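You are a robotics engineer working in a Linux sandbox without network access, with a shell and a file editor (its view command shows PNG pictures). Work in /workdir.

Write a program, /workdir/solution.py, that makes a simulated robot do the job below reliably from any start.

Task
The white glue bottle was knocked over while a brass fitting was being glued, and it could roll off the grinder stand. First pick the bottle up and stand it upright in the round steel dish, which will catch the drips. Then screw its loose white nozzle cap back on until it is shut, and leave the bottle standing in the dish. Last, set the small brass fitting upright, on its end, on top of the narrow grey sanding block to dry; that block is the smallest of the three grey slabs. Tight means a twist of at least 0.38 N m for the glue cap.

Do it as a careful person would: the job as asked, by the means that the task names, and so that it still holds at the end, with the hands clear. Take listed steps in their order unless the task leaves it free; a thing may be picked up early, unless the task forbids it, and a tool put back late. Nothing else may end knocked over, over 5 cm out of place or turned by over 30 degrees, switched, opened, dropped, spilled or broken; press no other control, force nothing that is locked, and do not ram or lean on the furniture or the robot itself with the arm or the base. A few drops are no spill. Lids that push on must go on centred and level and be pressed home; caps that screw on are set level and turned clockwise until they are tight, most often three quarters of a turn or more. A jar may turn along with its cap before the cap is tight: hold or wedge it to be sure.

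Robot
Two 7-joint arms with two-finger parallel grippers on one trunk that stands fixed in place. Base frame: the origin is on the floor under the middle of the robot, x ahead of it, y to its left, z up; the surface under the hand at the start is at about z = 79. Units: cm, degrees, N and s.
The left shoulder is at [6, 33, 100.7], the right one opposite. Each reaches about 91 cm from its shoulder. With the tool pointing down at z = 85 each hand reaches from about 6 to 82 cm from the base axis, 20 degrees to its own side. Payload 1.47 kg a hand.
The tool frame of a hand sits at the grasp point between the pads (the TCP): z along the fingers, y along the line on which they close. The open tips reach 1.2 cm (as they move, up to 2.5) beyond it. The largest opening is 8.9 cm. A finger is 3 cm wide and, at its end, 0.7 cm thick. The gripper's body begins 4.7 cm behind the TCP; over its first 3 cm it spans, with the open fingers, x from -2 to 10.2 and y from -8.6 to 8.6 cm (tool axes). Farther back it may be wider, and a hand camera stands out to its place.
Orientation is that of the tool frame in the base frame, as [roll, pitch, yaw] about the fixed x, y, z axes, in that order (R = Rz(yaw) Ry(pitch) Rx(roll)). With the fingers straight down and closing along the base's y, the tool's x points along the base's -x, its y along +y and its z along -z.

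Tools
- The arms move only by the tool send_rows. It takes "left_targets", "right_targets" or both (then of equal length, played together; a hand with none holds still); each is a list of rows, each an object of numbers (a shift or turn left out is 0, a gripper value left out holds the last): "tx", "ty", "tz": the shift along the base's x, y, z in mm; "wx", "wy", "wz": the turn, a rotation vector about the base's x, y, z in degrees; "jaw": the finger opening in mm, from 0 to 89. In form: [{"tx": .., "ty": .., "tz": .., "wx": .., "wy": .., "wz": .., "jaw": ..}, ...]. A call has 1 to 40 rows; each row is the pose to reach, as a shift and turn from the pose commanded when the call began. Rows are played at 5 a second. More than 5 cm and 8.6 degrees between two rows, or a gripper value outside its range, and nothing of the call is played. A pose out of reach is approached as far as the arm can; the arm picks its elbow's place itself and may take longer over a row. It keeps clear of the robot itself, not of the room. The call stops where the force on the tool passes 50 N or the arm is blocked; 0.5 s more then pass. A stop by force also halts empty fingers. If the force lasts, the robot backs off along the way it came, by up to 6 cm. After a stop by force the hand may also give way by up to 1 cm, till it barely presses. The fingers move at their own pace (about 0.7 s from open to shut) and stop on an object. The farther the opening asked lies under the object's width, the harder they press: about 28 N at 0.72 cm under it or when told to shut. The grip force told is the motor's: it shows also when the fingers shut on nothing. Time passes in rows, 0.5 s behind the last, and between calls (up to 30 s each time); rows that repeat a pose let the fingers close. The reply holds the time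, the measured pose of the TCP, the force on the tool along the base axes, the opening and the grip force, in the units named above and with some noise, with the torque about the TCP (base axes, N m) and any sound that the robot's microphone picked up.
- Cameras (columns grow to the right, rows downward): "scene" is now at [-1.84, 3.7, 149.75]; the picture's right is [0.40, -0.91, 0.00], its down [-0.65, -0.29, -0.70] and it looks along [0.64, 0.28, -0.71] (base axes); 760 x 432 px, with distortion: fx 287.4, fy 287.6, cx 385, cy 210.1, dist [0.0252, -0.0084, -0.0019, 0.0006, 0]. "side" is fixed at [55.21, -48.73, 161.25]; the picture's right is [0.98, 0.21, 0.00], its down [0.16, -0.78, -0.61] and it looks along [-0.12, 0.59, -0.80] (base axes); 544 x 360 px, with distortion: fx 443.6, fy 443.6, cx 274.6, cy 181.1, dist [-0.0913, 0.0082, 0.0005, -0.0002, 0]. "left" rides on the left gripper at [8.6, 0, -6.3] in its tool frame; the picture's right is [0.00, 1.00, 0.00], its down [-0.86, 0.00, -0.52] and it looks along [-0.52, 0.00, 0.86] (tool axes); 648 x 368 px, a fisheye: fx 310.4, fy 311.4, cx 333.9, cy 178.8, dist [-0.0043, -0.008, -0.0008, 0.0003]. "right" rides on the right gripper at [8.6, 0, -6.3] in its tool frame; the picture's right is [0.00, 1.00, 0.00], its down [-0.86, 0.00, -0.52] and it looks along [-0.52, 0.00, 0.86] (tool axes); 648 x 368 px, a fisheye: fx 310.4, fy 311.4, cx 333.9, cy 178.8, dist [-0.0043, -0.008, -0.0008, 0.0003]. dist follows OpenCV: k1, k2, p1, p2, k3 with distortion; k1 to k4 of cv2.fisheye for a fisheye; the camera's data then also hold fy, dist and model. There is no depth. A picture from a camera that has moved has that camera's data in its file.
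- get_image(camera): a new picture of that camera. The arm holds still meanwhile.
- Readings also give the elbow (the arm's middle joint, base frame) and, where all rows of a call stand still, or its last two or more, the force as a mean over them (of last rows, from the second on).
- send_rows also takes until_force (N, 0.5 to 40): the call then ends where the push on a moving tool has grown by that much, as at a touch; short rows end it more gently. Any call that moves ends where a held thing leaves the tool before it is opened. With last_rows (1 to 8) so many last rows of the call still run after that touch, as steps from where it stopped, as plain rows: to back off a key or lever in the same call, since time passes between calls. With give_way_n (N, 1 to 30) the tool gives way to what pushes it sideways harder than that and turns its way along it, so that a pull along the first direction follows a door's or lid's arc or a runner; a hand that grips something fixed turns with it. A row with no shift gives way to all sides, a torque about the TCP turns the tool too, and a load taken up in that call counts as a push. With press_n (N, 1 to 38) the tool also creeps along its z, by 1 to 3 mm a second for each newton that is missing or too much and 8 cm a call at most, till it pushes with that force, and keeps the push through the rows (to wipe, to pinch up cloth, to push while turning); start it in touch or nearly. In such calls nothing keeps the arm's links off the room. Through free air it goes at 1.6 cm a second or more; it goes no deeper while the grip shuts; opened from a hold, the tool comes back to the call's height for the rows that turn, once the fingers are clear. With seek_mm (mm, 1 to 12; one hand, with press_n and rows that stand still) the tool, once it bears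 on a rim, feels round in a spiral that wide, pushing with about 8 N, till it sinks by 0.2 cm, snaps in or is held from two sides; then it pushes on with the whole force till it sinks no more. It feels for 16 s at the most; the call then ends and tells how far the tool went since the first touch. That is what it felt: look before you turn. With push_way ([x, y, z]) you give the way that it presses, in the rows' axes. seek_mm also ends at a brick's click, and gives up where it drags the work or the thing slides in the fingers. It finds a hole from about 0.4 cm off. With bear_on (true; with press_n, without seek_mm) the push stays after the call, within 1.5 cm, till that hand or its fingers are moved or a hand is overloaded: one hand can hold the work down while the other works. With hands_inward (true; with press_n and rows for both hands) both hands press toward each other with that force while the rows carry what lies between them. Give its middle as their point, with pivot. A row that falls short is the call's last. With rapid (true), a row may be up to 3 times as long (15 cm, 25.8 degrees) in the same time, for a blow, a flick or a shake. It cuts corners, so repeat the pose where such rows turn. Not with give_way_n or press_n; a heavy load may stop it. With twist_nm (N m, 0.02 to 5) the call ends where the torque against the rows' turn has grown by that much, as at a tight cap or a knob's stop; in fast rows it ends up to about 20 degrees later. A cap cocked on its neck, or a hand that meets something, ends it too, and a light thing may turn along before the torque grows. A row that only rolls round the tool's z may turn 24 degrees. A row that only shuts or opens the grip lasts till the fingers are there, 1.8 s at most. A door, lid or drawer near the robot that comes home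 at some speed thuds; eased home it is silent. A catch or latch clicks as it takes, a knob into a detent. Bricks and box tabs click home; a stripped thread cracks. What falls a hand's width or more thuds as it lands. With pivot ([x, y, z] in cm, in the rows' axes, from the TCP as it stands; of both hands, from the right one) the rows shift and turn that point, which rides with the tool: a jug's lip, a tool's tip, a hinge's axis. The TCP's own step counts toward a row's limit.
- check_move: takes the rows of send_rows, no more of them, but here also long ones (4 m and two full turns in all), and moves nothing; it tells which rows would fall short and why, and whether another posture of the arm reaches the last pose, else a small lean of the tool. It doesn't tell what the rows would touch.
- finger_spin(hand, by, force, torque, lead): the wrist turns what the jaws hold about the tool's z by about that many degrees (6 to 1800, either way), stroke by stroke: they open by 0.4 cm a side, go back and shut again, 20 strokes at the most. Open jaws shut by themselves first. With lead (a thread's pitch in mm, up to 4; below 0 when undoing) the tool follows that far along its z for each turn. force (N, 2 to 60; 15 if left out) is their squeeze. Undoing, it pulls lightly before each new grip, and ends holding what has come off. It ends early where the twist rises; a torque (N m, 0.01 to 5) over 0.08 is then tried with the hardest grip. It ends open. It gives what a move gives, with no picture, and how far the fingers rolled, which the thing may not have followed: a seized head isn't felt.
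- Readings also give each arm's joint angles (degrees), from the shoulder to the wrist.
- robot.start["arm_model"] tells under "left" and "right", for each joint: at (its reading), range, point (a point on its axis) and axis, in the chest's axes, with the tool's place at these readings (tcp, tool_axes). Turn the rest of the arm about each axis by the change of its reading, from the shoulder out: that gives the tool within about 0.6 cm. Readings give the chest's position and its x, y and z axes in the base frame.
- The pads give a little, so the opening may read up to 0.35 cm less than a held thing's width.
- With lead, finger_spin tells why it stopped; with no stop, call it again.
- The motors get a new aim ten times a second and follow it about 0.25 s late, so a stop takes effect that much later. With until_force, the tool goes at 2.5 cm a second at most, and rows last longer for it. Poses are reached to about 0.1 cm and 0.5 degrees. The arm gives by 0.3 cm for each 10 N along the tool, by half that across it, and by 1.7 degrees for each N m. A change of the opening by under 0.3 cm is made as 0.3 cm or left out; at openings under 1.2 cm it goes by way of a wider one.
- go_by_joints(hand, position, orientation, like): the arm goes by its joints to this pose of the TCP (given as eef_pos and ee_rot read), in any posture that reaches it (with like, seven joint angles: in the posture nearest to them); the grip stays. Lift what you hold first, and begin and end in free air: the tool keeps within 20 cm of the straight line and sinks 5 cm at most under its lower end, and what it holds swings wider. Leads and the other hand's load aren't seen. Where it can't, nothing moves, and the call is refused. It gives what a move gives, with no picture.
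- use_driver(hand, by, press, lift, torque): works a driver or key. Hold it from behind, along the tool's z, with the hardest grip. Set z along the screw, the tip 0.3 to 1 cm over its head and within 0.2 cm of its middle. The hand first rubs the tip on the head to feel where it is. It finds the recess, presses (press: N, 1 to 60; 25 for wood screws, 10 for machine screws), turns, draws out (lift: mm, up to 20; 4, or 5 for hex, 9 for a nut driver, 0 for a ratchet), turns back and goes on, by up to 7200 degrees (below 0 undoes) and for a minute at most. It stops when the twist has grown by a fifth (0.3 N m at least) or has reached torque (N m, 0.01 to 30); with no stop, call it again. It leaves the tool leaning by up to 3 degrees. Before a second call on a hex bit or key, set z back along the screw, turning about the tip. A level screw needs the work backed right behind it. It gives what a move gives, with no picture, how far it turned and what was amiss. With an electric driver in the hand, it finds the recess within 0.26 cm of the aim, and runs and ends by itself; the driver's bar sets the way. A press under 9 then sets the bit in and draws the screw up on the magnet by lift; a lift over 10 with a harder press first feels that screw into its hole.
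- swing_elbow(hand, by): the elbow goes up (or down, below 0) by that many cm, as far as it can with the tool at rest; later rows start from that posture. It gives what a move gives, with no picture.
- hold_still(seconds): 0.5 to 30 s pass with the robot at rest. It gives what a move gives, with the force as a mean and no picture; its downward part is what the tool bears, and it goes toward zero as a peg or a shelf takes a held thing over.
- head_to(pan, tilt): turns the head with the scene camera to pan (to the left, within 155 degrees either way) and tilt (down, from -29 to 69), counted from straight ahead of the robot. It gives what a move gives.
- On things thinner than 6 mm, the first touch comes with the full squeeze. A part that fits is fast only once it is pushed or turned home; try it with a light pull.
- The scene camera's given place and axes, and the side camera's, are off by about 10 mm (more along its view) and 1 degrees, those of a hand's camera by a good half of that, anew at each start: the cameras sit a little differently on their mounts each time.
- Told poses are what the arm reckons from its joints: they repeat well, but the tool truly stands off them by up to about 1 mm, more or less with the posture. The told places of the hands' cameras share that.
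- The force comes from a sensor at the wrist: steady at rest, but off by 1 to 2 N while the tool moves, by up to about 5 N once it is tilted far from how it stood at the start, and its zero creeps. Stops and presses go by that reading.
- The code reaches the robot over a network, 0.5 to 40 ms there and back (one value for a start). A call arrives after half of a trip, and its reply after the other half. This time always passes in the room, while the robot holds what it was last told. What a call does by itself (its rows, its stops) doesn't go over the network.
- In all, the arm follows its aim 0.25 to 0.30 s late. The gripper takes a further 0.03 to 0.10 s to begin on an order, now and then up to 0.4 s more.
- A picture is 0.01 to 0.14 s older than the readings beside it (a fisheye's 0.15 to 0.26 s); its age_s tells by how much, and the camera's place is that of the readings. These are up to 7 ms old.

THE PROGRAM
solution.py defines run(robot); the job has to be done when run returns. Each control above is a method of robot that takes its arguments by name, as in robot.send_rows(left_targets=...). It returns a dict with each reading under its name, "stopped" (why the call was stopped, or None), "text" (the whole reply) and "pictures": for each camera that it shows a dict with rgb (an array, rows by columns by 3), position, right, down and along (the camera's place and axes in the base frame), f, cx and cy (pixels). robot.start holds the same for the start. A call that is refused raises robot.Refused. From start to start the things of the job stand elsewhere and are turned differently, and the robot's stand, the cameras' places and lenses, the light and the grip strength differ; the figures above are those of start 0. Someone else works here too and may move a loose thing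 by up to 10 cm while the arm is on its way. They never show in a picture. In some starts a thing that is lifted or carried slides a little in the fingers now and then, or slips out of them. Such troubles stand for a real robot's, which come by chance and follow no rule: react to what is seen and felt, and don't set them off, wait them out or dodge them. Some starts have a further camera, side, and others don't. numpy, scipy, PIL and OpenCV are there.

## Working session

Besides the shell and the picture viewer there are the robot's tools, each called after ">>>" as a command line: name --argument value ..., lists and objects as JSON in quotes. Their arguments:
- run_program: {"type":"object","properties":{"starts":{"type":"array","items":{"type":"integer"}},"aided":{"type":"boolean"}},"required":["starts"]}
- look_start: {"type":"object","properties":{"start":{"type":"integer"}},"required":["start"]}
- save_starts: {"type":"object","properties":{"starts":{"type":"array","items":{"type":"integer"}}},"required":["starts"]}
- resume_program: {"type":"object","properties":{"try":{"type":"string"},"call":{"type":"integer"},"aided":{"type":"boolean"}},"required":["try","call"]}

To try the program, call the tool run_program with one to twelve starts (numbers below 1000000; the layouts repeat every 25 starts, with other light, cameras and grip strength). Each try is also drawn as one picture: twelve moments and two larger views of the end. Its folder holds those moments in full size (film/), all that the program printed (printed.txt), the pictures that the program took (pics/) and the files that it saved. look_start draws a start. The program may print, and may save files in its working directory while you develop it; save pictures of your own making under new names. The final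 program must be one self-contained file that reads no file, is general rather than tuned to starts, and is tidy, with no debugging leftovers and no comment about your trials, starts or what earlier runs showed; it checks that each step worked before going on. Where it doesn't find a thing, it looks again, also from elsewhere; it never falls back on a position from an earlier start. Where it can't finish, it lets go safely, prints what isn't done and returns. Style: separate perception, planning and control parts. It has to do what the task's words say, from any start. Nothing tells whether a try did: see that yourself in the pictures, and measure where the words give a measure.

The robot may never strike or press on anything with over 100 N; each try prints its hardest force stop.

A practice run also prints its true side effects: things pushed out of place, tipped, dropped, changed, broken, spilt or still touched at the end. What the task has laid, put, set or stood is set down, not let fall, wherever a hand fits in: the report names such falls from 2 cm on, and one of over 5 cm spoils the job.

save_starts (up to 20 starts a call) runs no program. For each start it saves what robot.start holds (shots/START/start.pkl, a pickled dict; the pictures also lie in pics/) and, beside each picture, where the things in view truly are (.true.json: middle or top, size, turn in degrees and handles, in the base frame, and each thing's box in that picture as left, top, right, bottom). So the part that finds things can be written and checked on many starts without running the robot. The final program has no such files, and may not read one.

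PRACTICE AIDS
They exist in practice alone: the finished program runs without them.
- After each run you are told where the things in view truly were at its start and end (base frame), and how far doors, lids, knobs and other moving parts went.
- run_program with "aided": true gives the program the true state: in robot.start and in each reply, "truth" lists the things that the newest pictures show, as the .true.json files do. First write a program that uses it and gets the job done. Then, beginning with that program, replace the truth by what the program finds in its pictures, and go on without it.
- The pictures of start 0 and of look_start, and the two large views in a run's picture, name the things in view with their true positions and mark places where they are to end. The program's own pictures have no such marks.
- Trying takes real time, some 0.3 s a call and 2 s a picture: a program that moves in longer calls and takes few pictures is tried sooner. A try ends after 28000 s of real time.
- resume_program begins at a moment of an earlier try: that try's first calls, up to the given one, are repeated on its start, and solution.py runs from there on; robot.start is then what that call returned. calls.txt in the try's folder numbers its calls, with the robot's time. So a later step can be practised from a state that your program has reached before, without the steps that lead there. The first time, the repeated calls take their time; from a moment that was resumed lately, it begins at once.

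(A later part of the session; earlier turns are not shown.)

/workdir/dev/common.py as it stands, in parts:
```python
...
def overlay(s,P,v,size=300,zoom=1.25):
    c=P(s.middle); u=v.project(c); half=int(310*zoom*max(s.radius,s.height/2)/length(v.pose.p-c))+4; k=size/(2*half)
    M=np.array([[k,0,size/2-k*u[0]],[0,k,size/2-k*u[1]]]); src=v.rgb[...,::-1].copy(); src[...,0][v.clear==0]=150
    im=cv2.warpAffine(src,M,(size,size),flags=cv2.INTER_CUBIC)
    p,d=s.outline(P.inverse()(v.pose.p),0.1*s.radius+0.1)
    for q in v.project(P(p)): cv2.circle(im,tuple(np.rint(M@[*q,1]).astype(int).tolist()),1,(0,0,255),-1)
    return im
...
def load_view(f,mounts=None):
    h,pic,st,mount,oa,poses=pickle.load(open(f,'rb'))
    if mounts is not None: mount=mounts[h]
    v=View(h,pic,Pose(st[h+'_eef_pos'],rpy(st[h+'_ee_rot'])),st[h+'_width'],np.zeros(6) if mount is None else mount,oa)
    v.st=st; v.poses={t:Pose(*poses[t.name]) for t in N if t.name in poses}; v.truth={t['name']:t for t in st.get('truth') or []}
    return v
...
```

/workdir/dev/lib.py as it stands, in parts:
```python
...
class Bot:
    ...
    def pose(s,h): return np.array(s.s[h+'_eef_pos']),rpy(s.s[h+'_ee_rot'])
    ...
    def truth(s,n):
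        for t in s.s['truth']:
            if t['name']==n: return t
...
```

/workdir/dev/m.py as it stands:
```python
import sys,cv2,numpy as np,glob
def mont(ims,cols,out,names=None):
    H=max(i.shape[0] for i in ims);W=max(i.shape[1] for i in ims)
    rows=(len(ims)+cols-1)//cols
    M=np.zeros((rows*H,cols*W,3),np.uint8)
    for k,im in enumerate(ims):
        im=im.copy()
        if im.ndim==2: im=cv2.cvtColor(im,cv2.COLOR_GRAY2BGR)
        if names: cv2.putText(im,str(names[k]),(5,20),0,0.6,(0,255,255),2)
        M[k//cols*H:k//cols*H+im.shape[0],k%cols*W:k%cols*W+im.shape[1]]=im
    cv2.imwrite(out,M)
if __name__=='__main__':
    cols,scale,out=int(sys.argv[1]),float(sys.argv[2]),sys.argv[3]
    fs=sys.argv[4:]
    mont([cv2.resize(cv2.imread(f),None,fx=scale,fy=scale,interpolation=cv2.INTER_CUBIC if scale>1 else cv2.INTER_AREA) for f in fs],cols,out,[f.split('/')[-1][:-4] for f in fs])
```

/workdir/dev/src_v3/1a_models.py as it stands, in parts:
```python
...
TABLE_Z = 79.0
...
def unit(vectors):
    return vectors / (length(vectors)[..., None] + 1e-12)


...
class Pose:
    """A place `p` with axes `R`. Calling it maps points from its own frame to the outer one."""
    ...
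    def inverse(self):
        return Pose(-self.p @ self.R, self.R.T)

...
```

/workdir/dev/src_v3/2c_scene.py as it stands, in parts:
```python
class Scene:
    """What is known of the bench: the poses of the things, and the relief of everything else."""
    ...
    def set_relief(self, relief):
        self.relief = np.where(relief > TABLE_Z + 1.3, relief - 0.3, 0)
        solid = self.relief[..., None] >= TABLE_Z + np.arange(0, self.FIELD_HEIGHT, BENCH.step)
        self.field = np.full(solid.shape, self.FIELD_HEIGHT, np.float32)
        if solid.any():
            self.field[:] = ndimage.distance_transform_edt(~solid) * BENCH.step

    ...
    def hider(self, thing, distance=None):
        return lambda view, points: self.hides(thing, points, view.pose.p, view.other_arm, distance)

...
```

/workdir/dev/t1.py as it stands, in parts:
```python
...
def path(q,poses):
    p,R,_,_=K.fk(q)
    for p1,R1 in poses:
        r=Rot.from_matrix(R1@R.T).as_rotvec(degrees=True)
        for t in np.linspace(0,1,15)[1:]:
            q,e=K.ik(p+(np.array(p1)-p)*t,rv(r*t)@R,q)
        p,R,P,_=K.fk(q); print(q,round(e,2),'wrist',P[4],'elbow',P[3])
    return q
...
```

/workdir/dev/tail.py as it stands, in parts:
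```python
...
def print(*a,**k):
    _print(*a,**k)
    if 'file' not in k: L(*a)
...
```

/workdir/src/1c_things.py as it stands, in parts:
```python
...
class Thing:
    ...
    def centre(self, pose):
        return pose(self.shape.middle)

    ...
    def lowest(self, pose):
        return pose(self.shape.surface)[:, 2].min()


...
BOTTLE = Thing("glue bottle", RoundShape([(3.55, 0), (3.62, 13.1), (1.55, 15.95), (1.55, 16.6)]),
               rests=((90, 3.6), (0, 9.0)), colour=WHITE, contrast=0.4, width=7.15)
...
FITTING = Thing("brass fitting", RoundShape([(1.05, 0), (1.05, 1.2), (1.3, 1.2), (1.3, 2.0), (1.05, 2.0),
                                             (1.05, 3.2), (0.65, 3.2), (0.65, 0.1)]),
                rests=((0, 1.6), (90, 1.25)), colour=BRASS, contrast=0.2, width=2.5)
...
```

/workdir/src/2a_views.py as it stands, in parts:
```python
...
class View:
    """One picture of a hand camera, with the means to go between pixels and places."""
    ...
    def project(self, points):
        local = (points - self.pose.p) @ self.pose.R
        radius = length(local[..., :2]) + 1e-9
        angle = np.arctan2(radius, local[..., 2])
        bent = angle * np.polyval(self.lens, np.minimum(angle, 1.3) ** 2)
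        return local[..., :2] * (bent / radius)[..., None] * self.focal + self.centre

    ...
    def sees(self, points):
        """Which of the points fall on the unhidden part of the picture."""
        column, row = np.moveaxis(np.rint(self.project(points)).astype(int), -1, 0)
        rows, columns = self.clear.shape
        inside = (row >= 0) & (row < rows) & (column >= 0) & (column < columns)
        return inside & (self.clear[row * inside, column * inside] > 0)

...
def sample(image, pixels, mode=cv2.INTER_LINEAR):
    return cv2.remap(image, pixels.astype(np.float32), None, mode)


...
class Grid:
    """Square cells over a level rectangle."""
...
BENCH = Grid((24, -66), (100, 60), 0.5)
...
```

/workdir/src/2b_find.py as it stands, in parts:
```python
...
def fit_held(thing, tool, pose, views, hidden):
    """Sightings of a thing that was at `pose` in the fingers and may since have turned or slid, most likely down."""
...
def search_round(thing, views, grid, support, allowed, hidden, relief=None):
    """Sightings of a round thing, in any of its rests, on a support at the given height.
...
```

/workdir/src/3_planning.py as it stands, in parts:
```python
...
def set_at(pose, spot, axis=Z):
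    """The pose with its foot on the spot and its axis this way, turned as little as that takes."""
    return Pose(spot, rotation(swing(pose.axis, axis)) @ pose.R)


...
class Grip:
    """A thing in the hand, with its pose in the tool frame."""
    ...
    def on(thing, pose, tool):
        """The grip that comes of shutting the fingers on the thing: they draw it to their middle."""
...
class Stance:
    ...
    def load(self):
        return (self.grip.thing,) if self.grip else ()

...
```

```bash
cd /workdir && cat src/2c_scene.py src/1c_things.py; sed -n 1,60p src/2a_views.py; cat dev/tail.py
```

```text
class Scene:
    """What is known of the bench: the poses of the things, and the relief of everything else."""

    FIELD_HEIGHT = 50

    def __init__(self):
        self.poses = {}
        self.table = np.zeros(BENCH.shape, bool)   # cells that are well within the table top
        self.set_relief(np.where(BENCH.xy[..., 0] < 56, TABLE_Z + 22, TABLE_Z + 34))   # until the bench is seen

    def set_relief(self, relief):
        self.relief = np.where(relief > TABLE_Z + 1.3, relief - 0.3, 0)
        solid = self.relief[..., None] >= TABLE_Z + np.arange(0, self.FIELD_HEIGHT, BENCH.step)
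        self.field = np.full(solid.shape, self.FIELD_HEIGHT, np.float32)
        if solid.any():
            self.field[:] = ndimage.distance_transform_edt(~solid) * BENCH.step

    def distance_to_things(self, points, ignore=()):
        distance = np.full(points.shape[:-1], float(self.FIELD_HEIGHT))
        for thing, pose in self.poses.items():
            if thing not in ignore:
                distance = np.minimum(distance, thing.shape.distance(pose.inverse()(points)))
        return distance

    def distance(self, points, ignore=()):
        """How far points lie from everything on the table but the things in `ignore` (below 0: inside)."""
        cells = (points - [*BENCH.low, TABLE_Z]) / BENCH.step
        distance = ndimage.map_coordinates(self.field, np.moveaxis(cells, -1, 0), order=1, mode="nearest")
        distance = np.minimum(distance, points[..., 2] - self.relief[BENCH.cells(points)])
        return np.minimum(distance, self.distance_to_things(points, ignore))

    def distance_to_supports(self, points):
        """How far points lie from the table and the block."""
        others = [thing for thing in self.poses if thing is not BLOCK]
        return np.minimum(points[..., 2] - TABLE_Z, self.distance_to_things(points, others))

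    def hides(self, thing, points, eye, other_arm, distance=None):
        """Which points of the thing something else, or the other arm, hides from the eye."""
        sight = points + np.geomspace(0.03, 0.95, 36)[:, None, None] * (eye - points)
        return np.minimum((distance or self.distance)(sight, (thing,)), sphere_distance(sight, other_arm)).min(0) < 0

    def hider(self, thing, distance=None):
        return lambda view, points: self.hides(thing, points, view.pose.p, view.other_arm, distance)

    def dish_floor(self):
        return self.poses[DISH](DISH_FLOOR * Z)

    def block_top(self):
        return self.poses[BLOCK](BLOCK.shape.height * Z)

    def neck(self):
        """The pose of a cap that sits on the bottle's neck."""
        return self.poses[BOTTLE] @ Pose(BOTTLE.shape.height * Z)

    def supports(self, thing, grid):
        """The heights at which the thing may rest, each with the cells where it may."""
        free = self.relief[BENCH.cells(grid.xy)] < TABLE_Z + thing.shape.height + 4
        if thing in (CAP, FITTING) and BOTTLE in self.poses:
            free &= BOTTLE.shape.distance(self.poses[BOTTLE].inverse()(grid.points(TABLE_Z + 3.6))) > 0
        in_dish = thing is not DISH and DISH in self.poses and length(grid.xy - self.dish_floor()[:2]) < 5.0
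        yield TABLE_Z, free & np.logical_not(in_dish)
        if np.any(in_dish):
            yield self.dish_floor()[2], free & in_dish
        elif thing is BOTTLE:
            yield TABLE_Z + DISH_FLOOR, free & (self.relief[BENCH.cells(grid.xy)] > TABLE_Z + 14)
        if thing is FITTING and BLOCK in self.poses:
            top = self.block_top()[2]
            yield top, BLOCK.shape.distance(self.poses[BLOCK].inverse()(grid.points(top))) < 0.1

    def sightings(self, thing, views, grid, hidden, relief=None):
        for support, allowed in self.supports(thing, grid):
            if allowed.any():
                yield from search_round(thing, views, grid, support, allowed, hidden, relief)
        if thing is CAP and BOTTLE in self.poses and self.poses[BOTTLE].tilt < 10:
            yield fit_outline(CAP.shape, self.neck(), views, (0.3, 0.3, 0.3, 0, 0, 0), hidden)
        if thing is DISH and BOTTLE in self.poses and self.poses[BOTTLE].tilt < 10:
            yield fit_resting(DISH, Pose([*self.poses[BOTTLE].p[:2], TABLE_Z]), views, hidden)

    def survey(self, views):
        """Find all things anew, and take the rest of the relief as fixed."""
        relief, earlier, self.poses = measure_relief(views), self.poses, {}
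        level = ndimage.binary_opening(np.abs(relief - TABLE_Z) < 0.7)
        self.table = ndimage.binary_erosion(ndimage.binary_closing(level, iterations=10), iterations=7)
        for thing in (BLOCK, BOTTLE, DISH, CAP, FITTING):
            self.relief, hidden = tidied(relief), self.hider(thing, self.distance_to_things)
            found = (search_block(views, relief, hidden) if thing is BLOCK else
                     self.sightings(thing, views, WORK_AREA, hidden, self.relief if thing is BOTTLE else None))
            pose = best_of([*found, *(refits(thing, earlier[thing], views, hidden) if thing in earlier else ())])
            if pose:
                self.poses[thing] = pose
                relief = without(relief, pose(thing.shape.surface))
        self.set_relief(tidied(relief))

    def is_still_there(self, thing, view):
        pose = best_of(refits(thing, self.poses[thing], [view], self.hider(thing)), least=0.4)
        return pose is not None and thing.is_near(pose, self.poses[thing])

    def find_again(self, thing, view):
        """Update the thing's pose from a new view, also if it was moved. Tells whether it was seen."""
        last, hidden = self.poses[thing], self.hider(thing)
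        pose = best_of(refits(thing, last, [view], hidden), least=0.55)
        if pose is None and thing is not BLOCK:
            around = Grid(thing.centre(last)[:2] - 20, thing.centre(last)[:2] + 20, 0.25)
            pose = best_of(self.sightings(thing, [view], around, hidden))
        if pose:
            self.poses[thing] = pose
        return pose is not None

    def bottle_stands_in_dish(self):
        if BOTTLE not in self.poses or DISH not in self.poses:
            return False
        return self.poses[BOTTLE].tilt < 5 and length(self.poses[BOTTLE].p - self.dish_floor()) < 1.7

    def cap_is_on_neck(self):
        return CAP in self.poses and BOTTLE in self.poses and length(self.poses[CAP].p - self.neck().p) < 1.0

    def fitting_stands_on_block(self):
        if FITTING not in self.poses or BLOCK not in self.poses:
            return False
        on_top = self.poses[BLOCK].inverse()(self.poses[FITTING].p) - BLOCK.shape.height * Z
        return self.poses[FITTING].tilt < 10 and (np.abs(on_top) < [8.0, 2.7, 1.2]).all()


@dataclass(frozen=True)
class Thing:
    name: str
    shape: object
    rests: tuple        # for each way it can lie: its tilt, and the height at which it is best seen
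    colour: tuple       # weights of log RGB that make it stand out; None if only its edges do
    contrast: float     # by how much it then stands out at least
    width: float = 0.0  # between the fingers

    def resting(self, tilt, yaw, spot):
        """Its pose with its middle over `spot` and its lowest point at the height of that spot."""
        R = rotation(yaw * Z) @ rotation(tilt * Y)
        return Pose(spot - (R @ self.shape.middle) * [1, 1, 0] - (self.shape.surface @ R[2]).min() * Z, R)

    def centre(self, pose):
        return pose(self.shape.middle)

    def is_near(self, a, b):
        shift, turn = length(self.centre(a) - self.centre(b)), angle_between(a.axis, b.axis)
        return shift < 0.8 and turn < 1 + 50 / self.shape.height

    def lowest(self, pose):
        return pose(self.shape.surface)[:, 2].min()


WHITE, BRASS, GREY = (0, 0, 1), (-1, 2, -1), (-1, 0, 1)
DISH_FLOOR = 1.4
BOTTLE = Thing("glue bottle", RoundShape([(3.55, 0), (3.62, 13.1), (1.55, 15.95), (1.55, 16.6)]),
               rests=((90, 3.6), (0, 9.0)), colour=WHITE, contrast=0.4, width=7.15)
CAP = Thing("glue cap", RoundShape([(1.8, 0), (1.8, 1.6), (0.55, 1.65), (0.3, 4.2)]),
            rests=((0, 1.5), (90, 1.8), (120, 1.7)), colour=WHITE, contrast=0.35, width=3.6)
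FITTING = Thing("brass fitting", RoundShape([(1.05, 0), (1.05, 1.2), (1.3, 1.2), (1.3, 2.0), (1.05, 2.0),
                                             (1.05, 3.2), (0.65, 3.2), (0.65, 0.1)]),
                rests=((0, 1.6), (90, 1.25)), colour=BRASS, contrast=0.2, width=2.5)
DISH = Thing("steel dish", RoundShape([(4.2, 0), (6.0, 4.2), (5.7, 4.2), (4.95, DISH_FLOOR)]),
             rests=((0, 4.1),), colour=None, contrast=0.1)
BLOCK = Thing("sanding block", SlabShape((19.7, 8.0, 4.0)), rests=((0, 3.9),), colour=GREY, contrast=0.2)


# ======================================================================================
# Perception: cameras, the relief of the bench, and finding the things
# ======================================================================================

class View:
    """One picture of a hand camera, with the means to go between pixels and places."""

    def __init__(self, hand, picture, tool, opening, mount, other_arm):
        axes = np.array([picture[name] for name in ("right", "down", "along")]).T
        self.hand = hand
        self.tool = tool
        self.other_arm = other_arm
        self.told = Pose(picture["position"], Rotation.from_matrix(axes).as_matrix())
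        self.focal = np.array([picture["f"], picture["fy"]])
        self.centre = np.array([picture["cx"], picture["cy"]])
        self.lens = np.r_[picture["dist"][::-1], 1.0]
        self.rgb = np.ascontiguousarray(picture["rgb"], np.uint8)
        self.smooth = cv2.GaussianBlur(self.rgb.astype(np.float32), (0, 0), 0.7)
        self.remount(mount)
        self.clear = (length(self.pixels() - self.centre) < 1.02 * self.focal[0]).astype(np.uint8)
        self.hide_fingers(opening)

    def remount(self, mount):
        """Correct the told camera pose by `mount`: a turn and a shift in the camera's own axes."""
        self.pose = self.told @ Pose(mount[3:], rotation(mount[:3]))

    def pixels(self):
        return np.indices(self.rgb.shape[:2])[::-1].transpose(1, 2, 0)

    def project(self, points):
        local = (points - self.pose.p) @ self.pose.R
        radius = length(local[..., :2]) + 1e-9
        angle = np.arctan2(radius, local[..., 2])
        bent = angle * np.polyval(self.lens, np.minimum(angle, 1.3) ** 2)
        return local[..., :2] * (bent / radius)[..., None] * self.focal + self.centre

    def own_rays(self, pixels):
        """Directions of pixels in the camera's own axes."""
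        offset = (pixels - self.centre) / self.focal
        angle = bent = length(offset)
        for _ in range(5):
            angle = bent / np.polyval(self.lens, angle ** 2)
        return np.concatenate([unit(offset) * np.sin(angle)[..., None], np.cos(angle)[..., None]], -1)

    def sees(self, points):
        """Which of the points fall on the unhidden part of the picture."""
        column, row = np.moveaxis(np.rint(self.project(points)).astype(int), -1, 0)
        rows, columns = self.clear.shape
        inside = (row >= 0) & (row < rows) & (column >= 0) & (column < columns)
        return inside & (self.clear[row * inside, column * inside] > 0)

    def hide_fingers(self, opening):
        tip = finger_reach(opening)
        for side in (-1, 1):
            for inner, outer, far, near in ((-0.1, 1.3, 0.2, -3), (-0.1, 1.8, -2.2, -6), (-0.7, 2.6, -4.6, -8)):
                across = side * (opening / 2 + np.array([inner, outer]))
                box = self.tool(list(itertools.product((-1.7, 1.7), across, (tip + far, tip + near))))
                cv2.fillConvexPoly(self.clear, cv2.convexHull(np.rint(self.project(box)).astype(np.int32)), 0)




# ---- dev hooks ----
import pickle as _pk, time as _tm, traceback as _tb
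np.set_printoptions(precision=2, suppress=True, linewidth=200)
_N={BOTTLE:'wood glue bottle',CAP:'glue cap',FITTING:'brass fitting',DISH:'steel parts dish',BLOCK:'grey sanding block'}
_J=[None]; _log=open('log.txt','w'); _n=[0]
def L(*a): print(f"{_J[0].rig.readings['t']:.0f}s c{_n[0]}",*a,file=_log,flush=True)
def _truth(th):
    for t in _J[0].rig.readings.get('truth') or []:
        if t['name']==_N[th]: return t
def _err(th,pose):
    t=_truth(th)
    if not t: return f"at {th.centre(pose)} tilt {pose.tilt:.0f}"
    return f"err {th.centre(pose)-t['centre']} tilt {pose.tilt:.1f}/{t['tilt']} true {t['centre']}"
def _wrap(cls,name,after):
    f=getattr(cls,name)
    def g(*a,**k):
        t=_tm.time(); r=f(*a,**k); after(r,_tm.time()-t,*a,**k); return r
    setattr(cls,name,g)
def _call(r,dt,rig,control,**k):
    _n[0]+=1
    if r: L('stop',r[:13],r[r.find(':')+2:][:28],[ (h,rig.readings[h+'_eef_pos'],rig.readings[h+'_ft_force']) for h in SIDE if h+'_targets' in k])
_wrap(Rig,'call',_call)
_merits=[]
_bo=best_of
def best_of(s,least=0.5):
    s=list(s); _merits[:]=sorted([round(float(x.merit),2) for x in s])[::-1][:3]; return _bo(s,least)
def _c(t):
    sw=swing(-Z,t.axis); return f"{t.p.round(1)} yaw{bearing((rotation(-sw)@t.R@TOOL_DOWN)[:,0]):.0f} lean{length(sw)*-np.sign(t.R[2,0]):.0f}"
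def _look(v,dt,job,hand):
    r=job.rig.readings; v.truth=r.get('truth'); st={k:x for k,x in r.items() if k not in('pictures','text')}
    _pk.dump((hand,r['pictures'][hand],st,job.mounts.get(hand),v.other_arm,{t.name:(p.p,p.R) for t,p in job.scene.poses.items()}),open(f'v{_n[0]:03d}.pkl','wb'))
_wrap(Job,'look',_look)
def _sv(r,dt,s,v):
    L(f'survey {dt:.0f}s',*[f"{t.name[-4:]} {t.centre(p).round(1)} {p.tilt:.0f}" for t,p in s.poses.items()])
    T={x['name']:x for w in v for x in getattr(w,'truth',None) or []}
    for t in _N:
        x=T.get(_N[t]); p=s.poses.get(t)
        if x and (not p or length(t.centre(p)-x['centre'])>0.6): L('MISSED',t.name,x['centre'],x['tilt'])
    _pk.dump(({k.name:(p.p,p.R) for k,p in s.poses.items()},s.relief),open('scene.pkl','wb'))
    _pk.dump((_J[0].mounts,{k.name:(p.p,p.R) for k,p in s.poses.items()},s.relief),open(f'scene{_n[0]:03d}.pkl','wb'))
_wrap(Scene,'survey',_sv)
_wrap(Scene,'find_again',lambda r,dt,s,th,v:L('find',th.name,v.hand,r,_merits,_err(th,s.poses[th])))
def _mg(r,dt,j,h,v):
    g=j.rig.grips[h]; L('grip',g.thing.name,_merits,g.pose.p,g.pose.axis,j.rig.opening(h),j.rig.readings[h+'_finger_force'],_err(g.thing,j.rig.tool(h)@g.pose))
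_wrap(Job,'measure_grip',_mg)
def _tr(r,dt,j,g):
    q=j.rig.stance(g.hand).joints
    if not r or np.abs(q-g.joints).max()>6 or j.scene.poses and np.abs(g.joints-REST_JOINTS).max()>1 and j.rig.opening(g.hand)>1:
        L(f'travel {g.hand} {_c(g.tool)} {dt:.0f}s',r,q.round().astype(int),'off',round(np.abs(q-g.joints).max()))
_wrap(Job,'travel',_tr)
_rc=Rig.call
def _call2(rig,control,**k):
    try: return _rc(rig,control,**k)
    except Setback as e: L(e); raise
Rig.call=_call2
_wrap(Scene,'is_still_there',lambda r,dt,s,th,v:L('still',th.name,r,_merits,_err(th,s.poses[th])))
def _state(j):
    _pk.dump(dict(mounts=j.mounts,poses={k.name:(p.p,p.R) for k,p in j.scene.poses.items()},relief=j.scene.relief,table=j.scene.table,tight=j.cap_is_tight,
                  readings={k:x for k,x in j.rig.readings.items() if k!='pictures'}),open(f'state{_n[0]:03d}.pkl','wb'))
def _step(name):
    f=getattr(Job,name)
    def g(j):
        _state(j); L('STEP',name)
        for th in dict(stand_bottle=(BOTTLE,DISH),close_bottle=(CAP,),stand_fitting=(FITTING,BLOCK))[name]: _fool(j,th)
        return f(j)
    setattr(Job,name,g)
for _x in ('stand_bottle','close_bottle','stand_fitting'): _step(_x)
def _aim(r,dt,j,h,first):
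    t=_truth(BOTTLE); L('aim',_merits,(r@j.rig.grips[h].pose).p,t and t['centre'])
_wrap(Job,'aim_cap',_aim)
_wrap(Job,'thread_holds',lambda r,dt,j,h,f:L('holds',r,f,j.rig.readings.get(h+'_mean force')))
_wrap(Job,'grip_cap_anew',lambda r,dt,j,h,f:L('regrip',j.rig.tool(h).p,j.rig.readings[h+'_ft_force'],j.rig.opening(h)))
_tw=[]
_wrap(Rig,'twist',lambda r,dt,rig,h:_tw.append(r))
_wrap(Job,'screw_home',lambda r,dt,*a:L('twists',np.array(_tw[-14:])))
_print=print
def print(*a,**k):
    _print(*a,**k)
    if 'file' not in k: L(*a)
import os as _os
def _want(kind,th):
    """DROP holds words like 3:drop:cap or 4:fool:dish (start number first)"""
    w=f"{_os.getcwd().split('start')[-1]}:{kind}:{th.name.split()[-1]}"
    if w in DROP: DROP.remove(w); return True
def _fool(j,th):
    if not _want('fool',th): return
    S=j.scene; d=np.random.default_rng(int(_os.getcwd().split('start')[-1])); P=S.poses[th]
    for k in range(500):
        Q=P.turned(d.uniform(-25,25)*Z,th.centre(P)).shifted(d.uniform(7-k/80,10)*heading(d.uniform(0,360)))
        if S.distance(Q(th.shape.surface)+[0,0,0.1],(th,)).min()>1.5*(th is not BLOCK)-9*(th is BLOCK) and th.centre(Q)[0]>39: break
    S.poses[th]=Q; L('FOOLED',th.name,th.centre(P),th.centre(Q))
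_pu=Job.pick_up
def _pick(j,th,plan):
    h=_pu(j,th,plan)
    if _want('drop',th):
        pass; t=j.rig.tool(h); d=np.random.default_rng(int(1000*abs(t.p[0])))
        up=t.shifted(-3*X if th is FITTING else (X+7*Y-Z)*(th is CAP)); j.rig.slide_to(h,up); st=j.rig.stance(h)
        for k in range(200):
            goal=up.turned((d.uniform(62,80)-k/6)*heading(d.uniform(0,360))*(th is not BOTTLE),up.p); tools=straight(up,goal); oa=j.other_arm(h)
            end,cl=j.planner.trace(st,tools,oa)
            if end and min(cl.min(),j.planner.hand_clearance(st,tools,(),oa).min())>2: break
        j.rig.follow(h,tools)
        for jaw in (th.width+1.5,th.width-1.15): j.rig.call('send_rows',**{h+'_targets':[{'jaw':10*jaw}]})
        L('DROPPED',th.name); j.rig.check_grips()
    return h
Job.pick_up=_pick
for _x in ('move_on_table',): _wrap(Job,_x,lambda r,dt,j,th,*a,_x=_x:L('AFTER',_x,th.name,_err(th,j.scene.poses[th])))
def run(robot):
    t=_tm.time(); Job.ATTEMPTS=ATTEMPTS
    if RESUME:
        st=_pk.load(open(f'/workdir/runs/{RESUME[0]}/state{int(RESUME[1]):03d}.pkl','rb')); _n[0]=int(RESUME[1])
        class R:
            start={**st['readings'],**robot.start}
            start.update({k:st['readings'][k] for k in('arm_model',)})
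            def __getattr__(s,k): return getattr(robot,k)
        j=_J[0]=Job(R()); j.mounts=st['mounts']; j.cap_is_tight=st['tight']; j.scene.table=st.get('table',j.scene.table)
        j.scene.set_relief(st['relief']+0.3); j.scene.poses={t:Pose(*st['poses'][t.name]) for t in _N if t.name in st['poses']}
        def once(shift): del j.survey
        j.survey=once; j.clear_the_bench=lambda:None
    else: _J[0]=Job(robot)
    try: _J[0].run()
    except Exception: L(_tb.format_exc()); raise
    L('end, real',round(_tm.time()-t))
```

```bash
cd /workdir && cat > /tmp/h3.py <<'E'
exec(open('/workdir/dev/common.py').read())
d='/workdir/runs/024_start461/pics/'
def lv(n,opening):
    j=json.load(open(d+n+'.json')); j['rgb']=cv2.imread(d+n+'.png')[...,::-1]
    if 'f' not in j: j['f']=j['fx']
    cam=Pose(j['position'],Rotation.from_matrix(np.array([j[k] for k in('right','down','along')]).T).as_matrix())
    c=Pose([8.6,0,-6.3],Rotation.from_matrix(np.array([[0,1,0],[-.86,0,-.52],[-.52,0,.86]]).T).as_matrix())
    tool=cam@c.inverse()
    return View(n.split('_')[1],j,tool,opening,np.zeros(6),np.array([[0,0,0,1.]]))
print(json.load(open(d+'374_left.json')))
none=lambda v,p:np.zeros(len(p),bool)
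v=lv('363_left',4.9); S=Scene(); S.set_relief(np.full(BENCH.shape,79.))
s=max(search_round(FITTING,[v],Grid(v.tool.p[:2]-5,v.tool.p[:2]+5,0.25),79,np.ones((1,1),bool),none),key=lambda s:s.merit)
print(s.merit,FITTING.centre(s.pose),s.pose.axis,v.tool.p,v.tool.axis)
g=Grip.on(FITTING,s.pose,v.tool); print(g.pose.p,g.pose.axis,FITTING.centre(g.pose)); ims=[overlay(FITTING.shape,s.pose,v)]
p=g.pose
for n in('374_left','377_left'):
    v=lv(n,2.1); ss=sorted(fit_held(FITTING,v.tool,p,[v],none),key=lambda s:-s.merit)
    for s in ss[:4]: print(n,round(s.merit,2),FITTING.centre(s.pose),s.pose.axis,v.tool.p,FITTING.lowest(v.tool@s.pose))
    ims.append(overlay(FITTING.shape,v.tool@ss[0].pose,v))
    if ss[0].merit>.4: p=ss[0].pose
mont(ims,3,'/tmp/a.png')
E
python3 /tmp/h3.py
```

```text
{'position': [64.83, -2.37, 94.74], 'right': [-0.2017, 0.9795, 0.0009], 'down': [0.5463, 0.1117, 0.8301], 'along': [0.813, 0.1679, -0.5576], 'f': 310.4, 'cx': 333.9, 'cy': 178.8, 'fy': 311.4, 'dist': [-0.0043, -0.008, -0.0008, 0.0003], 'model': 'fisheye', 'age_s': 0.259}
0.6555084745762711 [55.78 -0.14 80.51] [0. 0. 1.] [56.18 -0.67 81.98] [ 0.21 -0.37 -0.91]
[1.89 0.   2.51] [-0.42 -0.   -0.91] [1.21 0.   1.05]
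374_left 0.64 [1.52 0.01 0.07] [-0.53 -0.02 -0.85] [75.07 -0.26 92.66] 90.23530954431735
374_left 0.57 [ 1.55 -0.02  0.05] [-0.53 -0.02 -0.85] [75.07 -0.26 92.66] 90.24010004610795
374_left 0.53 [1.36 0.02 0.17] [-0.53 -0.02 -0.85] [75.07 -0.26 92.66] 90.21157093124306
374_left 0.52 [ 1.18 -0.03  0.28] [-0.53 -0.02 -0.85] [75.07 -0.26 92.66] 90.18649087002193
377_left 0.66 [ 1.37 -0.01  0.42] [-0.56 -0.01 -0.83] [77.15  1.4  92.6 ] 89.81526205648305
377_left 0.65 [1.38 0.   0.41] [-0.56 -0.01 -0.83] [77.15  1.4  92.6 ] 89.81797126992443
377_left 0.61 [ 1.17  0.01 -0.1 ] [-0.61 -0.03 -0.79] [77.15  1.4  92.6 ] 90.36405638745588
377_left 0.59 [1.94 0.   0.28] [-0.74 -0.03 -0.67] [77.15  1.4  92.6 ] 89.44929604930518
```

View /tmp/a.png

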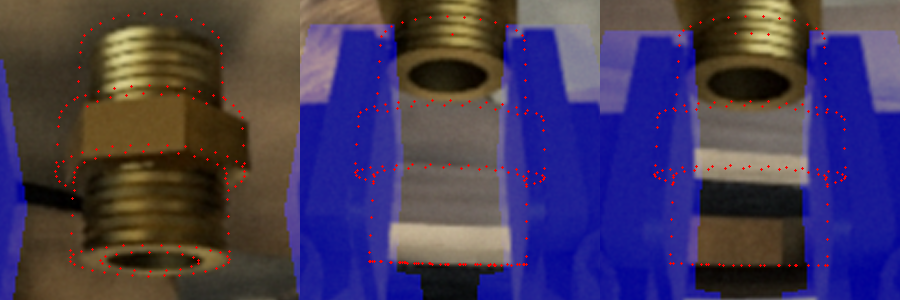

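```bash
cd /workdir && cat /tmp/held2.py; ls runs | tr '\n' ' '; grep -h "grip brass" runs/0{18,19,20,21,22,23}*/log.txt | cut -c1-170 | head -70
```

```text
exec(open('/workdir/dev/common.py').read())
import re
for run in sorted(glob.glob('/workdir/runs/01[6-9]*')+glob.glob('/workdir/runs/02*')):
    out=[]
    for l in open(run+'/log.txt'):
        m=re.match(r'\d+s c(\d+) grip (glue bottle|brass fitting)',l)
        if not m: continue
        th=BOTTLE if 'glue' in m[2] else FITTING
        f=f'{run}/v{int(m[1]):03d}.pkl'
        if not os.path.exists(f): continue
        v=load_view(f); V=[v]; S=Scene(); S.set_relief(np.full(BENCH.shape,TABLE_Z)); S.poses=v.poses
        f=f'{run}/v{int(m[1])-2:03d}.pkl'
        if th is BOTTLE and os.path.exists(f): V=[load_view(f),v]
        held=v.tool.inverse()@v.poses[th]; t=v.truth.get(N[th])
        if not t: continue
        R=sorted(fit_held(th,v.tool,held,V,S.hider(th)),key=lambda s:-s.merit)
        e=lambda p:th.centre(v.tool@p)-t['centre']
        out.append(f"{th.name[-3:]} {length(e(held)):.2f}->{e(R[0].pose)} t{(v.tool@R[0].pose).tilt:.0f}/{t['tilt']}")
    if out: print(run[-11:],*out)
003_start0 004_start0 005_start0 006_start0 007_start0 008_start0 009_start9 010_start0 011_start19 011_start2 011_start21 011_start8 012_start0 013_start0 014_start0 015_start19 015_start2 015_start21 015_start5 016_start19 016_start24 016_start8 016_start9 017_start1 017_start19 017_start24 017_start9 018_start19 018_start3 018_start4 018_start9 019_start10 019_start4 019_start6 019_start7 020_start11 020_start12 020_start13 020_start14 020_start15 020_start16 021_start16 021_start17 021_start18 021_start20 022_start17 022_start20 022_start22 022_start23 023_start0 023_start1 023_start10 023_start7 024_start127 024_start233 024_start344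 024_start461 639s c421 grip brass fitting [0.67, 0.57, 0.57] [ 0.28 -0.11  3.17] [-0.64  0.06 -0.77] 2.64 21.7 err [0.2  0.14 0.05] tilt 4.3/6 true [67.8, 6.6, 91.4]
629s c400 grip brass fitting [0.72, 0.72, 0.72] [1.02 0.15 2.73] [-0.43 -0.   -0.9 ] 2.77 28.3 err [-0.03  0.11  0.03] tilt 0.1/0 true [75.5, 4.9, 91.2]
482s c309 grip brass fitting [0.71, 0.71, 0.7] [0.98 0.02 2.97] [-0.42 -0.   -0.91] 2.62 27.7 err [ 0.04  0.02 -0.12] tilt 0.1/0 true [72.8, 1.5, 91.3]
326s c198 grip brass fitting [0.74, 0.74, 0.74] [1.25 0.03 2.88] [-0.58  0.01 -0.81] 2.64 25.3 err [ 0.12  0.11 -0.11] tilt 1.2/1 true [75.3, -0.1, 91.3]
348s c210 grip brass fitting [0.69, 0.68, 0.68] [0.57 0.07 2.89] [-0.25  0.01 -0.97] 2.44 22.0 err [0.   0.18 0.05] tilt 0.6/1 true [68.0, 1.5, 91.2]
347s c211 grip brass fitting [0.68, 0.66, 0.66] [ 1.03 -0.01  2.95] [-0.42 -0.   -0.91] 2.69 27.7 err [ 0.13  0.06 -0.06] tilt 0.3/0 true [72.5, 6.5, 91.5]
336s c203 grip brass fitting [0.72, 0.71, 0.71] [0.71 0.08 2.93] [-0.27 -0.   -0.96] 2.44 27.7 err [ 0.01  0.14 -0.15] tilt 1.0/1 true [72.9, 6.4, 91.3]
338s c211 grip brass fitting [0.69, 0.68, 0.68] [ 1.09 -0.    2.86] [-0.41  0.   -0.91] 2.68 23.4 err [0.11 0.15 0.06] tilt 0.7/0 true [67.8, 1.5, 91.2]
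334s c207 grip brass fitting [0.66, 0.64, 0.57] [ 0.94 -0.05  2.87] [-0.43  0.07 -0.9 ] 2.75 28.1 err [ 0.13  0.02 -0.07] tilt 3.8/4 true [70.3, -5.1, 91.5]
335s c204 grip brass fitting [0.6, 0.58, 0.56] [-0.97  0.13  2.75] [ 0.41  0.04 -0.91] 2.68 27.9 err [ 0.01 -0.27  0.03] tilt 2.4/6 true [75.4, -5.2, 91.3]
336s c215 grip brass fitting [0.71, 0.68, 0.68] [0.28 0.09 3.04] [-0.24 -0.01 -0.97] 2.45 24.3 err [ 0.29  0.13 -0.08] tilt 1.0/0 true [70.3, -0.2, 91.2]
351s c212 grip brass fitting [0.8, 0.8, 0.75] [1.07 0.04 2.91] [-0.56 -0.01 -0.83] 2.44 26.4 err [ 0.16  0.09 -0.07] tilt 0.9/1 true [77.8, 1.7, 91.4]
358s c214 grip brass fitting [0.71, 0.7, 0.7] [0.98 0.04 2.81] [-0.41  0.01 -0.91] 2.75 27.6 err [0.12 0.11 0.07] tilt 0.5/0 true [72.8, 1.5, 91.3]
360s c211 grip brass fitting [0.67, 0.67, 0.67] [0.94 0.08 2.81] [-0.43  0.01 -0.9 ] 2.76 24.5 err [0.17 0.16 0.06] tilt 1.0/1 true [75.1, 4.9, 91.4]
352s c211 grip brass fitting [0.8, 0.77, 0.76] [1.32 0.02 2.71] [-0.57  0.01 -0.82] 2.69 27.8 err [ 0.11  0.04 -0.02] tilt 0.8/0 true [80.2, 3.6, 91.5]
531s c331 grip brass fitting [0.73, 0.71, 0.71] [0.46 0.02 2.33] [-0.46 -0.01 -0.89] 2.42 27.1 err [0.34 0.15 0.65] tilt 2.4/0 true [72.6, 1.5, 91.5]
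504s c315 grip brass fitting [0.69, 0.68, 0.68] [0.32 0.1  3.05] [-0.23 -0.01 -0.97] 2.39 28.0 err [-0.05  0.06 -0.14] tilt 1.8/178 true [68.1, 6.7, 91.2]
533s c338 grip brass fitting [0.65, 0.58, 0.56] [1.15 0.14 2.83] [-0.43  0.02 -0.9 ] 2.43 26.9 err [ 0.06  0.15 -0.1 ] tilt 1.0/1 true [74.8, -5.1, 91.6]
532s c330 grip brass fitting [0.53, 0.5, 0.48] [ 0.45 -0.05  2.83] [-0.26 -0.02 -0.97] 2.71 27.5 err [0.16 0.05 0.01] tilt 0.8/5 true [73.0, 6.5, 91.2]
```

```bash
cd /workdir && cat > /tmp/h4.py <<'E'
exec(open('/tmp/h3.py').read().split("print(json.load")[0])
import re
none=lambda v,p:np.zeros(len(p),bool)
C=[]
for run in sorted(glob.glob('/workdir/runs/01[6-9]*')+glob.glob('/workdir/runs/02[0-3]*')):
    for l in open(run+'/log.txt'):
        m=re.match(r'\d+s c(\d+) grip (glue bottle|brass fitting|glue cap)',l)
        if not m: continue
        th={t.name:t for t in N}[m[2]]
        f=f'{run}/v{int(m[1]):03d}.pkl'
        if not os.path.exists(f): continue
        v=load_view(f); V=[v]; S=Scene(); S.set_relief(np.full(BENCH.shape,TABLE_Z)); S.poses=v.poses
        f=f'{run}/v{int(m[1])-2:03d}.pkl'
        if th is BOTTLE and os.path.exists(f): V=[load_view(f),v]
        held=v.tool.inverse()@v.poses[th]; t=v.truth.get(N[th])
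        if t: C.append((run[-11:],th,V,held,S.hider(th),np.array(t['centre'])))
for n in('374_left','377_left'):
    v=lv(n,2.1); C.append((n,FITTING,[v],Pose([1.89,0,2.51],set_at(Pose(np.zeros(3)),np.zeros(3),unit(np.array([-.42,0,-.91]))).R),none,None))
E
cat > /tmp/h5.py <<'E'
exec(open('/tmp/h4.py').read())
ims=[]
for n,th,V,held,hid,c in C:
    if th is not FITTING: continue
    v=V[-1]; cue=np.log(v.smooth+8)@np.array(th.colour,np.float32); cue-=np.median(cue[v.clear>0])
    P=(v.tool@held)(th.shape.middle+0.7*(th.shape.surface-th.shape.middle)); P=P[v.sees(P)]
    print(n,len(P),np.percentile(sample(cue,v.project(P)),[10,30,50,90]),np.percentile(cue[v.clear>0],[70,90,97]))
    ims.append(cv2.resize(np.clip(128+255*cue,0,255).astype(np.uint8)[100:,200:470],None,fx=.7,fy=.7))
mont(ims,7,'/tmp/a.png')
E
python3 /tmp/h5.py
```

```text
Traceback (most recent call last):
  File "/tmp/h5.py", line 7, in <module>
    print(n,len(P),np.percentile(sample(cue,v.project(P)),[10,30,50,90]),np.percentile(cue[v.clear>0],[70,90,97]))
                                 ~~~~~~^^^^^^^^^^^^^^^^^^
  File "<string>", line 377, in sample
cv2.error: OpenCV(4.12.0) /io/opencv/modules/imgproc/src/imgwarp.cpp:1821: error: (-215:Assertion failed) ((map1.type() == CV_32FC2 || map1.type() == CV_16SC2) && map2.empty()) || (map1.type() == CV_32FC1 && map2.type() == CV_32FC1) in function 'remap'
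```

View /tmp/a.png

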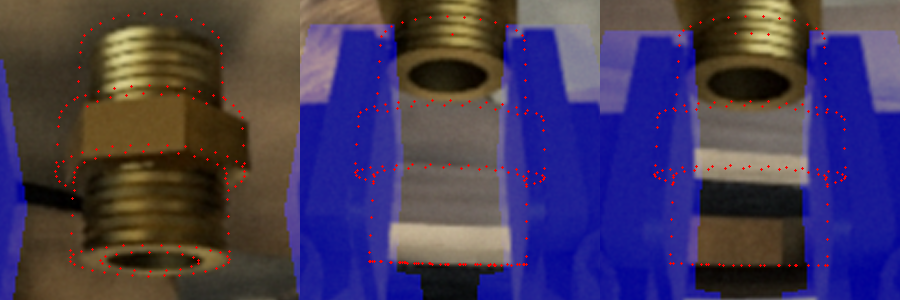

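```bash
cd /workdir && grep -n -A4 "^def sample" src/*.py; sed -i 's/sample(cue,v.project(P))/sample(cue,v.project(P)[None])/' /tmp/h5.py; python3 /tmp/h5.py
```

```text
src/2a_views.py:61:def sample(image, pixels, mode=cv2.INTER_LINEAR):
src/2a_views.py-62-    return cv2.remap(image, pixels.astype(np.float32), None, mode)
src/2a_views.py-63-
src/2a_views.py-64-
src/2a_views.py-65-def calibrate(views):
/016_start8 108 [0.32 0.39 0.42 0.54] [0.03 0.11 0.3 ]
/017_start9 108 [0.1  0.34 0.43 0.52] [0.03 0.1  0.39]
/018_start3 108 [0.2  0.4  0.44 0.55] [0.03 0.13 0.45]
/019_start4 108 [0.04 0.3  0.38 0.6 ] [0.03 0.12 0.28]
/019_start6 108 [0.32 0.4  0.42 0.55] [0.03 0.12 0.42]
020_start11 108 [0.3  0.34 0.4  0.58] [0.03 0.13 0.37]
020_start12 106 [0.14 0.34 0.41 0.58] [0.03 0.11 0.39]
020_start13 108 [0.16 0.38 0.42 0.56] [0.02 0.11 0.44]
020_start14 107 [0.25 0.37 0.42 0.53] [0.03 0.11 0.22]
020_start15 108 [0.28 0.39 0.43 0.61] [0.02 0.11 0.46]
021_start16 108 [0.25 0.34 0.38 0.54] [0.04 0.12 0.24]
021_start18 108 [0.25 0.33 0.37 0.46] [0.05 0.17 0.31]
022_start17 106 [0.3  0.38 0.42 0.56] [0.03 0.11 0.3 ]
022_start20 106 [0.35 0.4  0.49 0.6 ] [0.03 0.12 0.45]
022_start22 108 [0.21 0.36 0.39 0.54] [0.03 0.13 0.42]
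022_start23 108 [0.32 0.38 0.42 0.63] [0.03 0.12 0.34]
/023_start0 108 [0.35 0.4  0.41 0.56] [0.03 0.12 0.22]
/023_start0 107 [0.26 0.31 0.46 0.61] [0.03 0.12 0.31]
/023_start1 105 [0.09 0.33 0.41 0.56] [0.03 0.11 0.42]
023_start10 106 [0.32 0.39 0.47 0.65] [0.03 0.12 0.32]
/023_start7 107 [0.25 0.37 0.4  0.56] [0.03 0.12 0.38]
374_left 96 [-0.08 -0.07 -0.06  0.43] [0.03 0.12 0.28]
377_left 96 [-0.08 -0.07 -0.04  0.37] [0.03 0.13 0.41]
```

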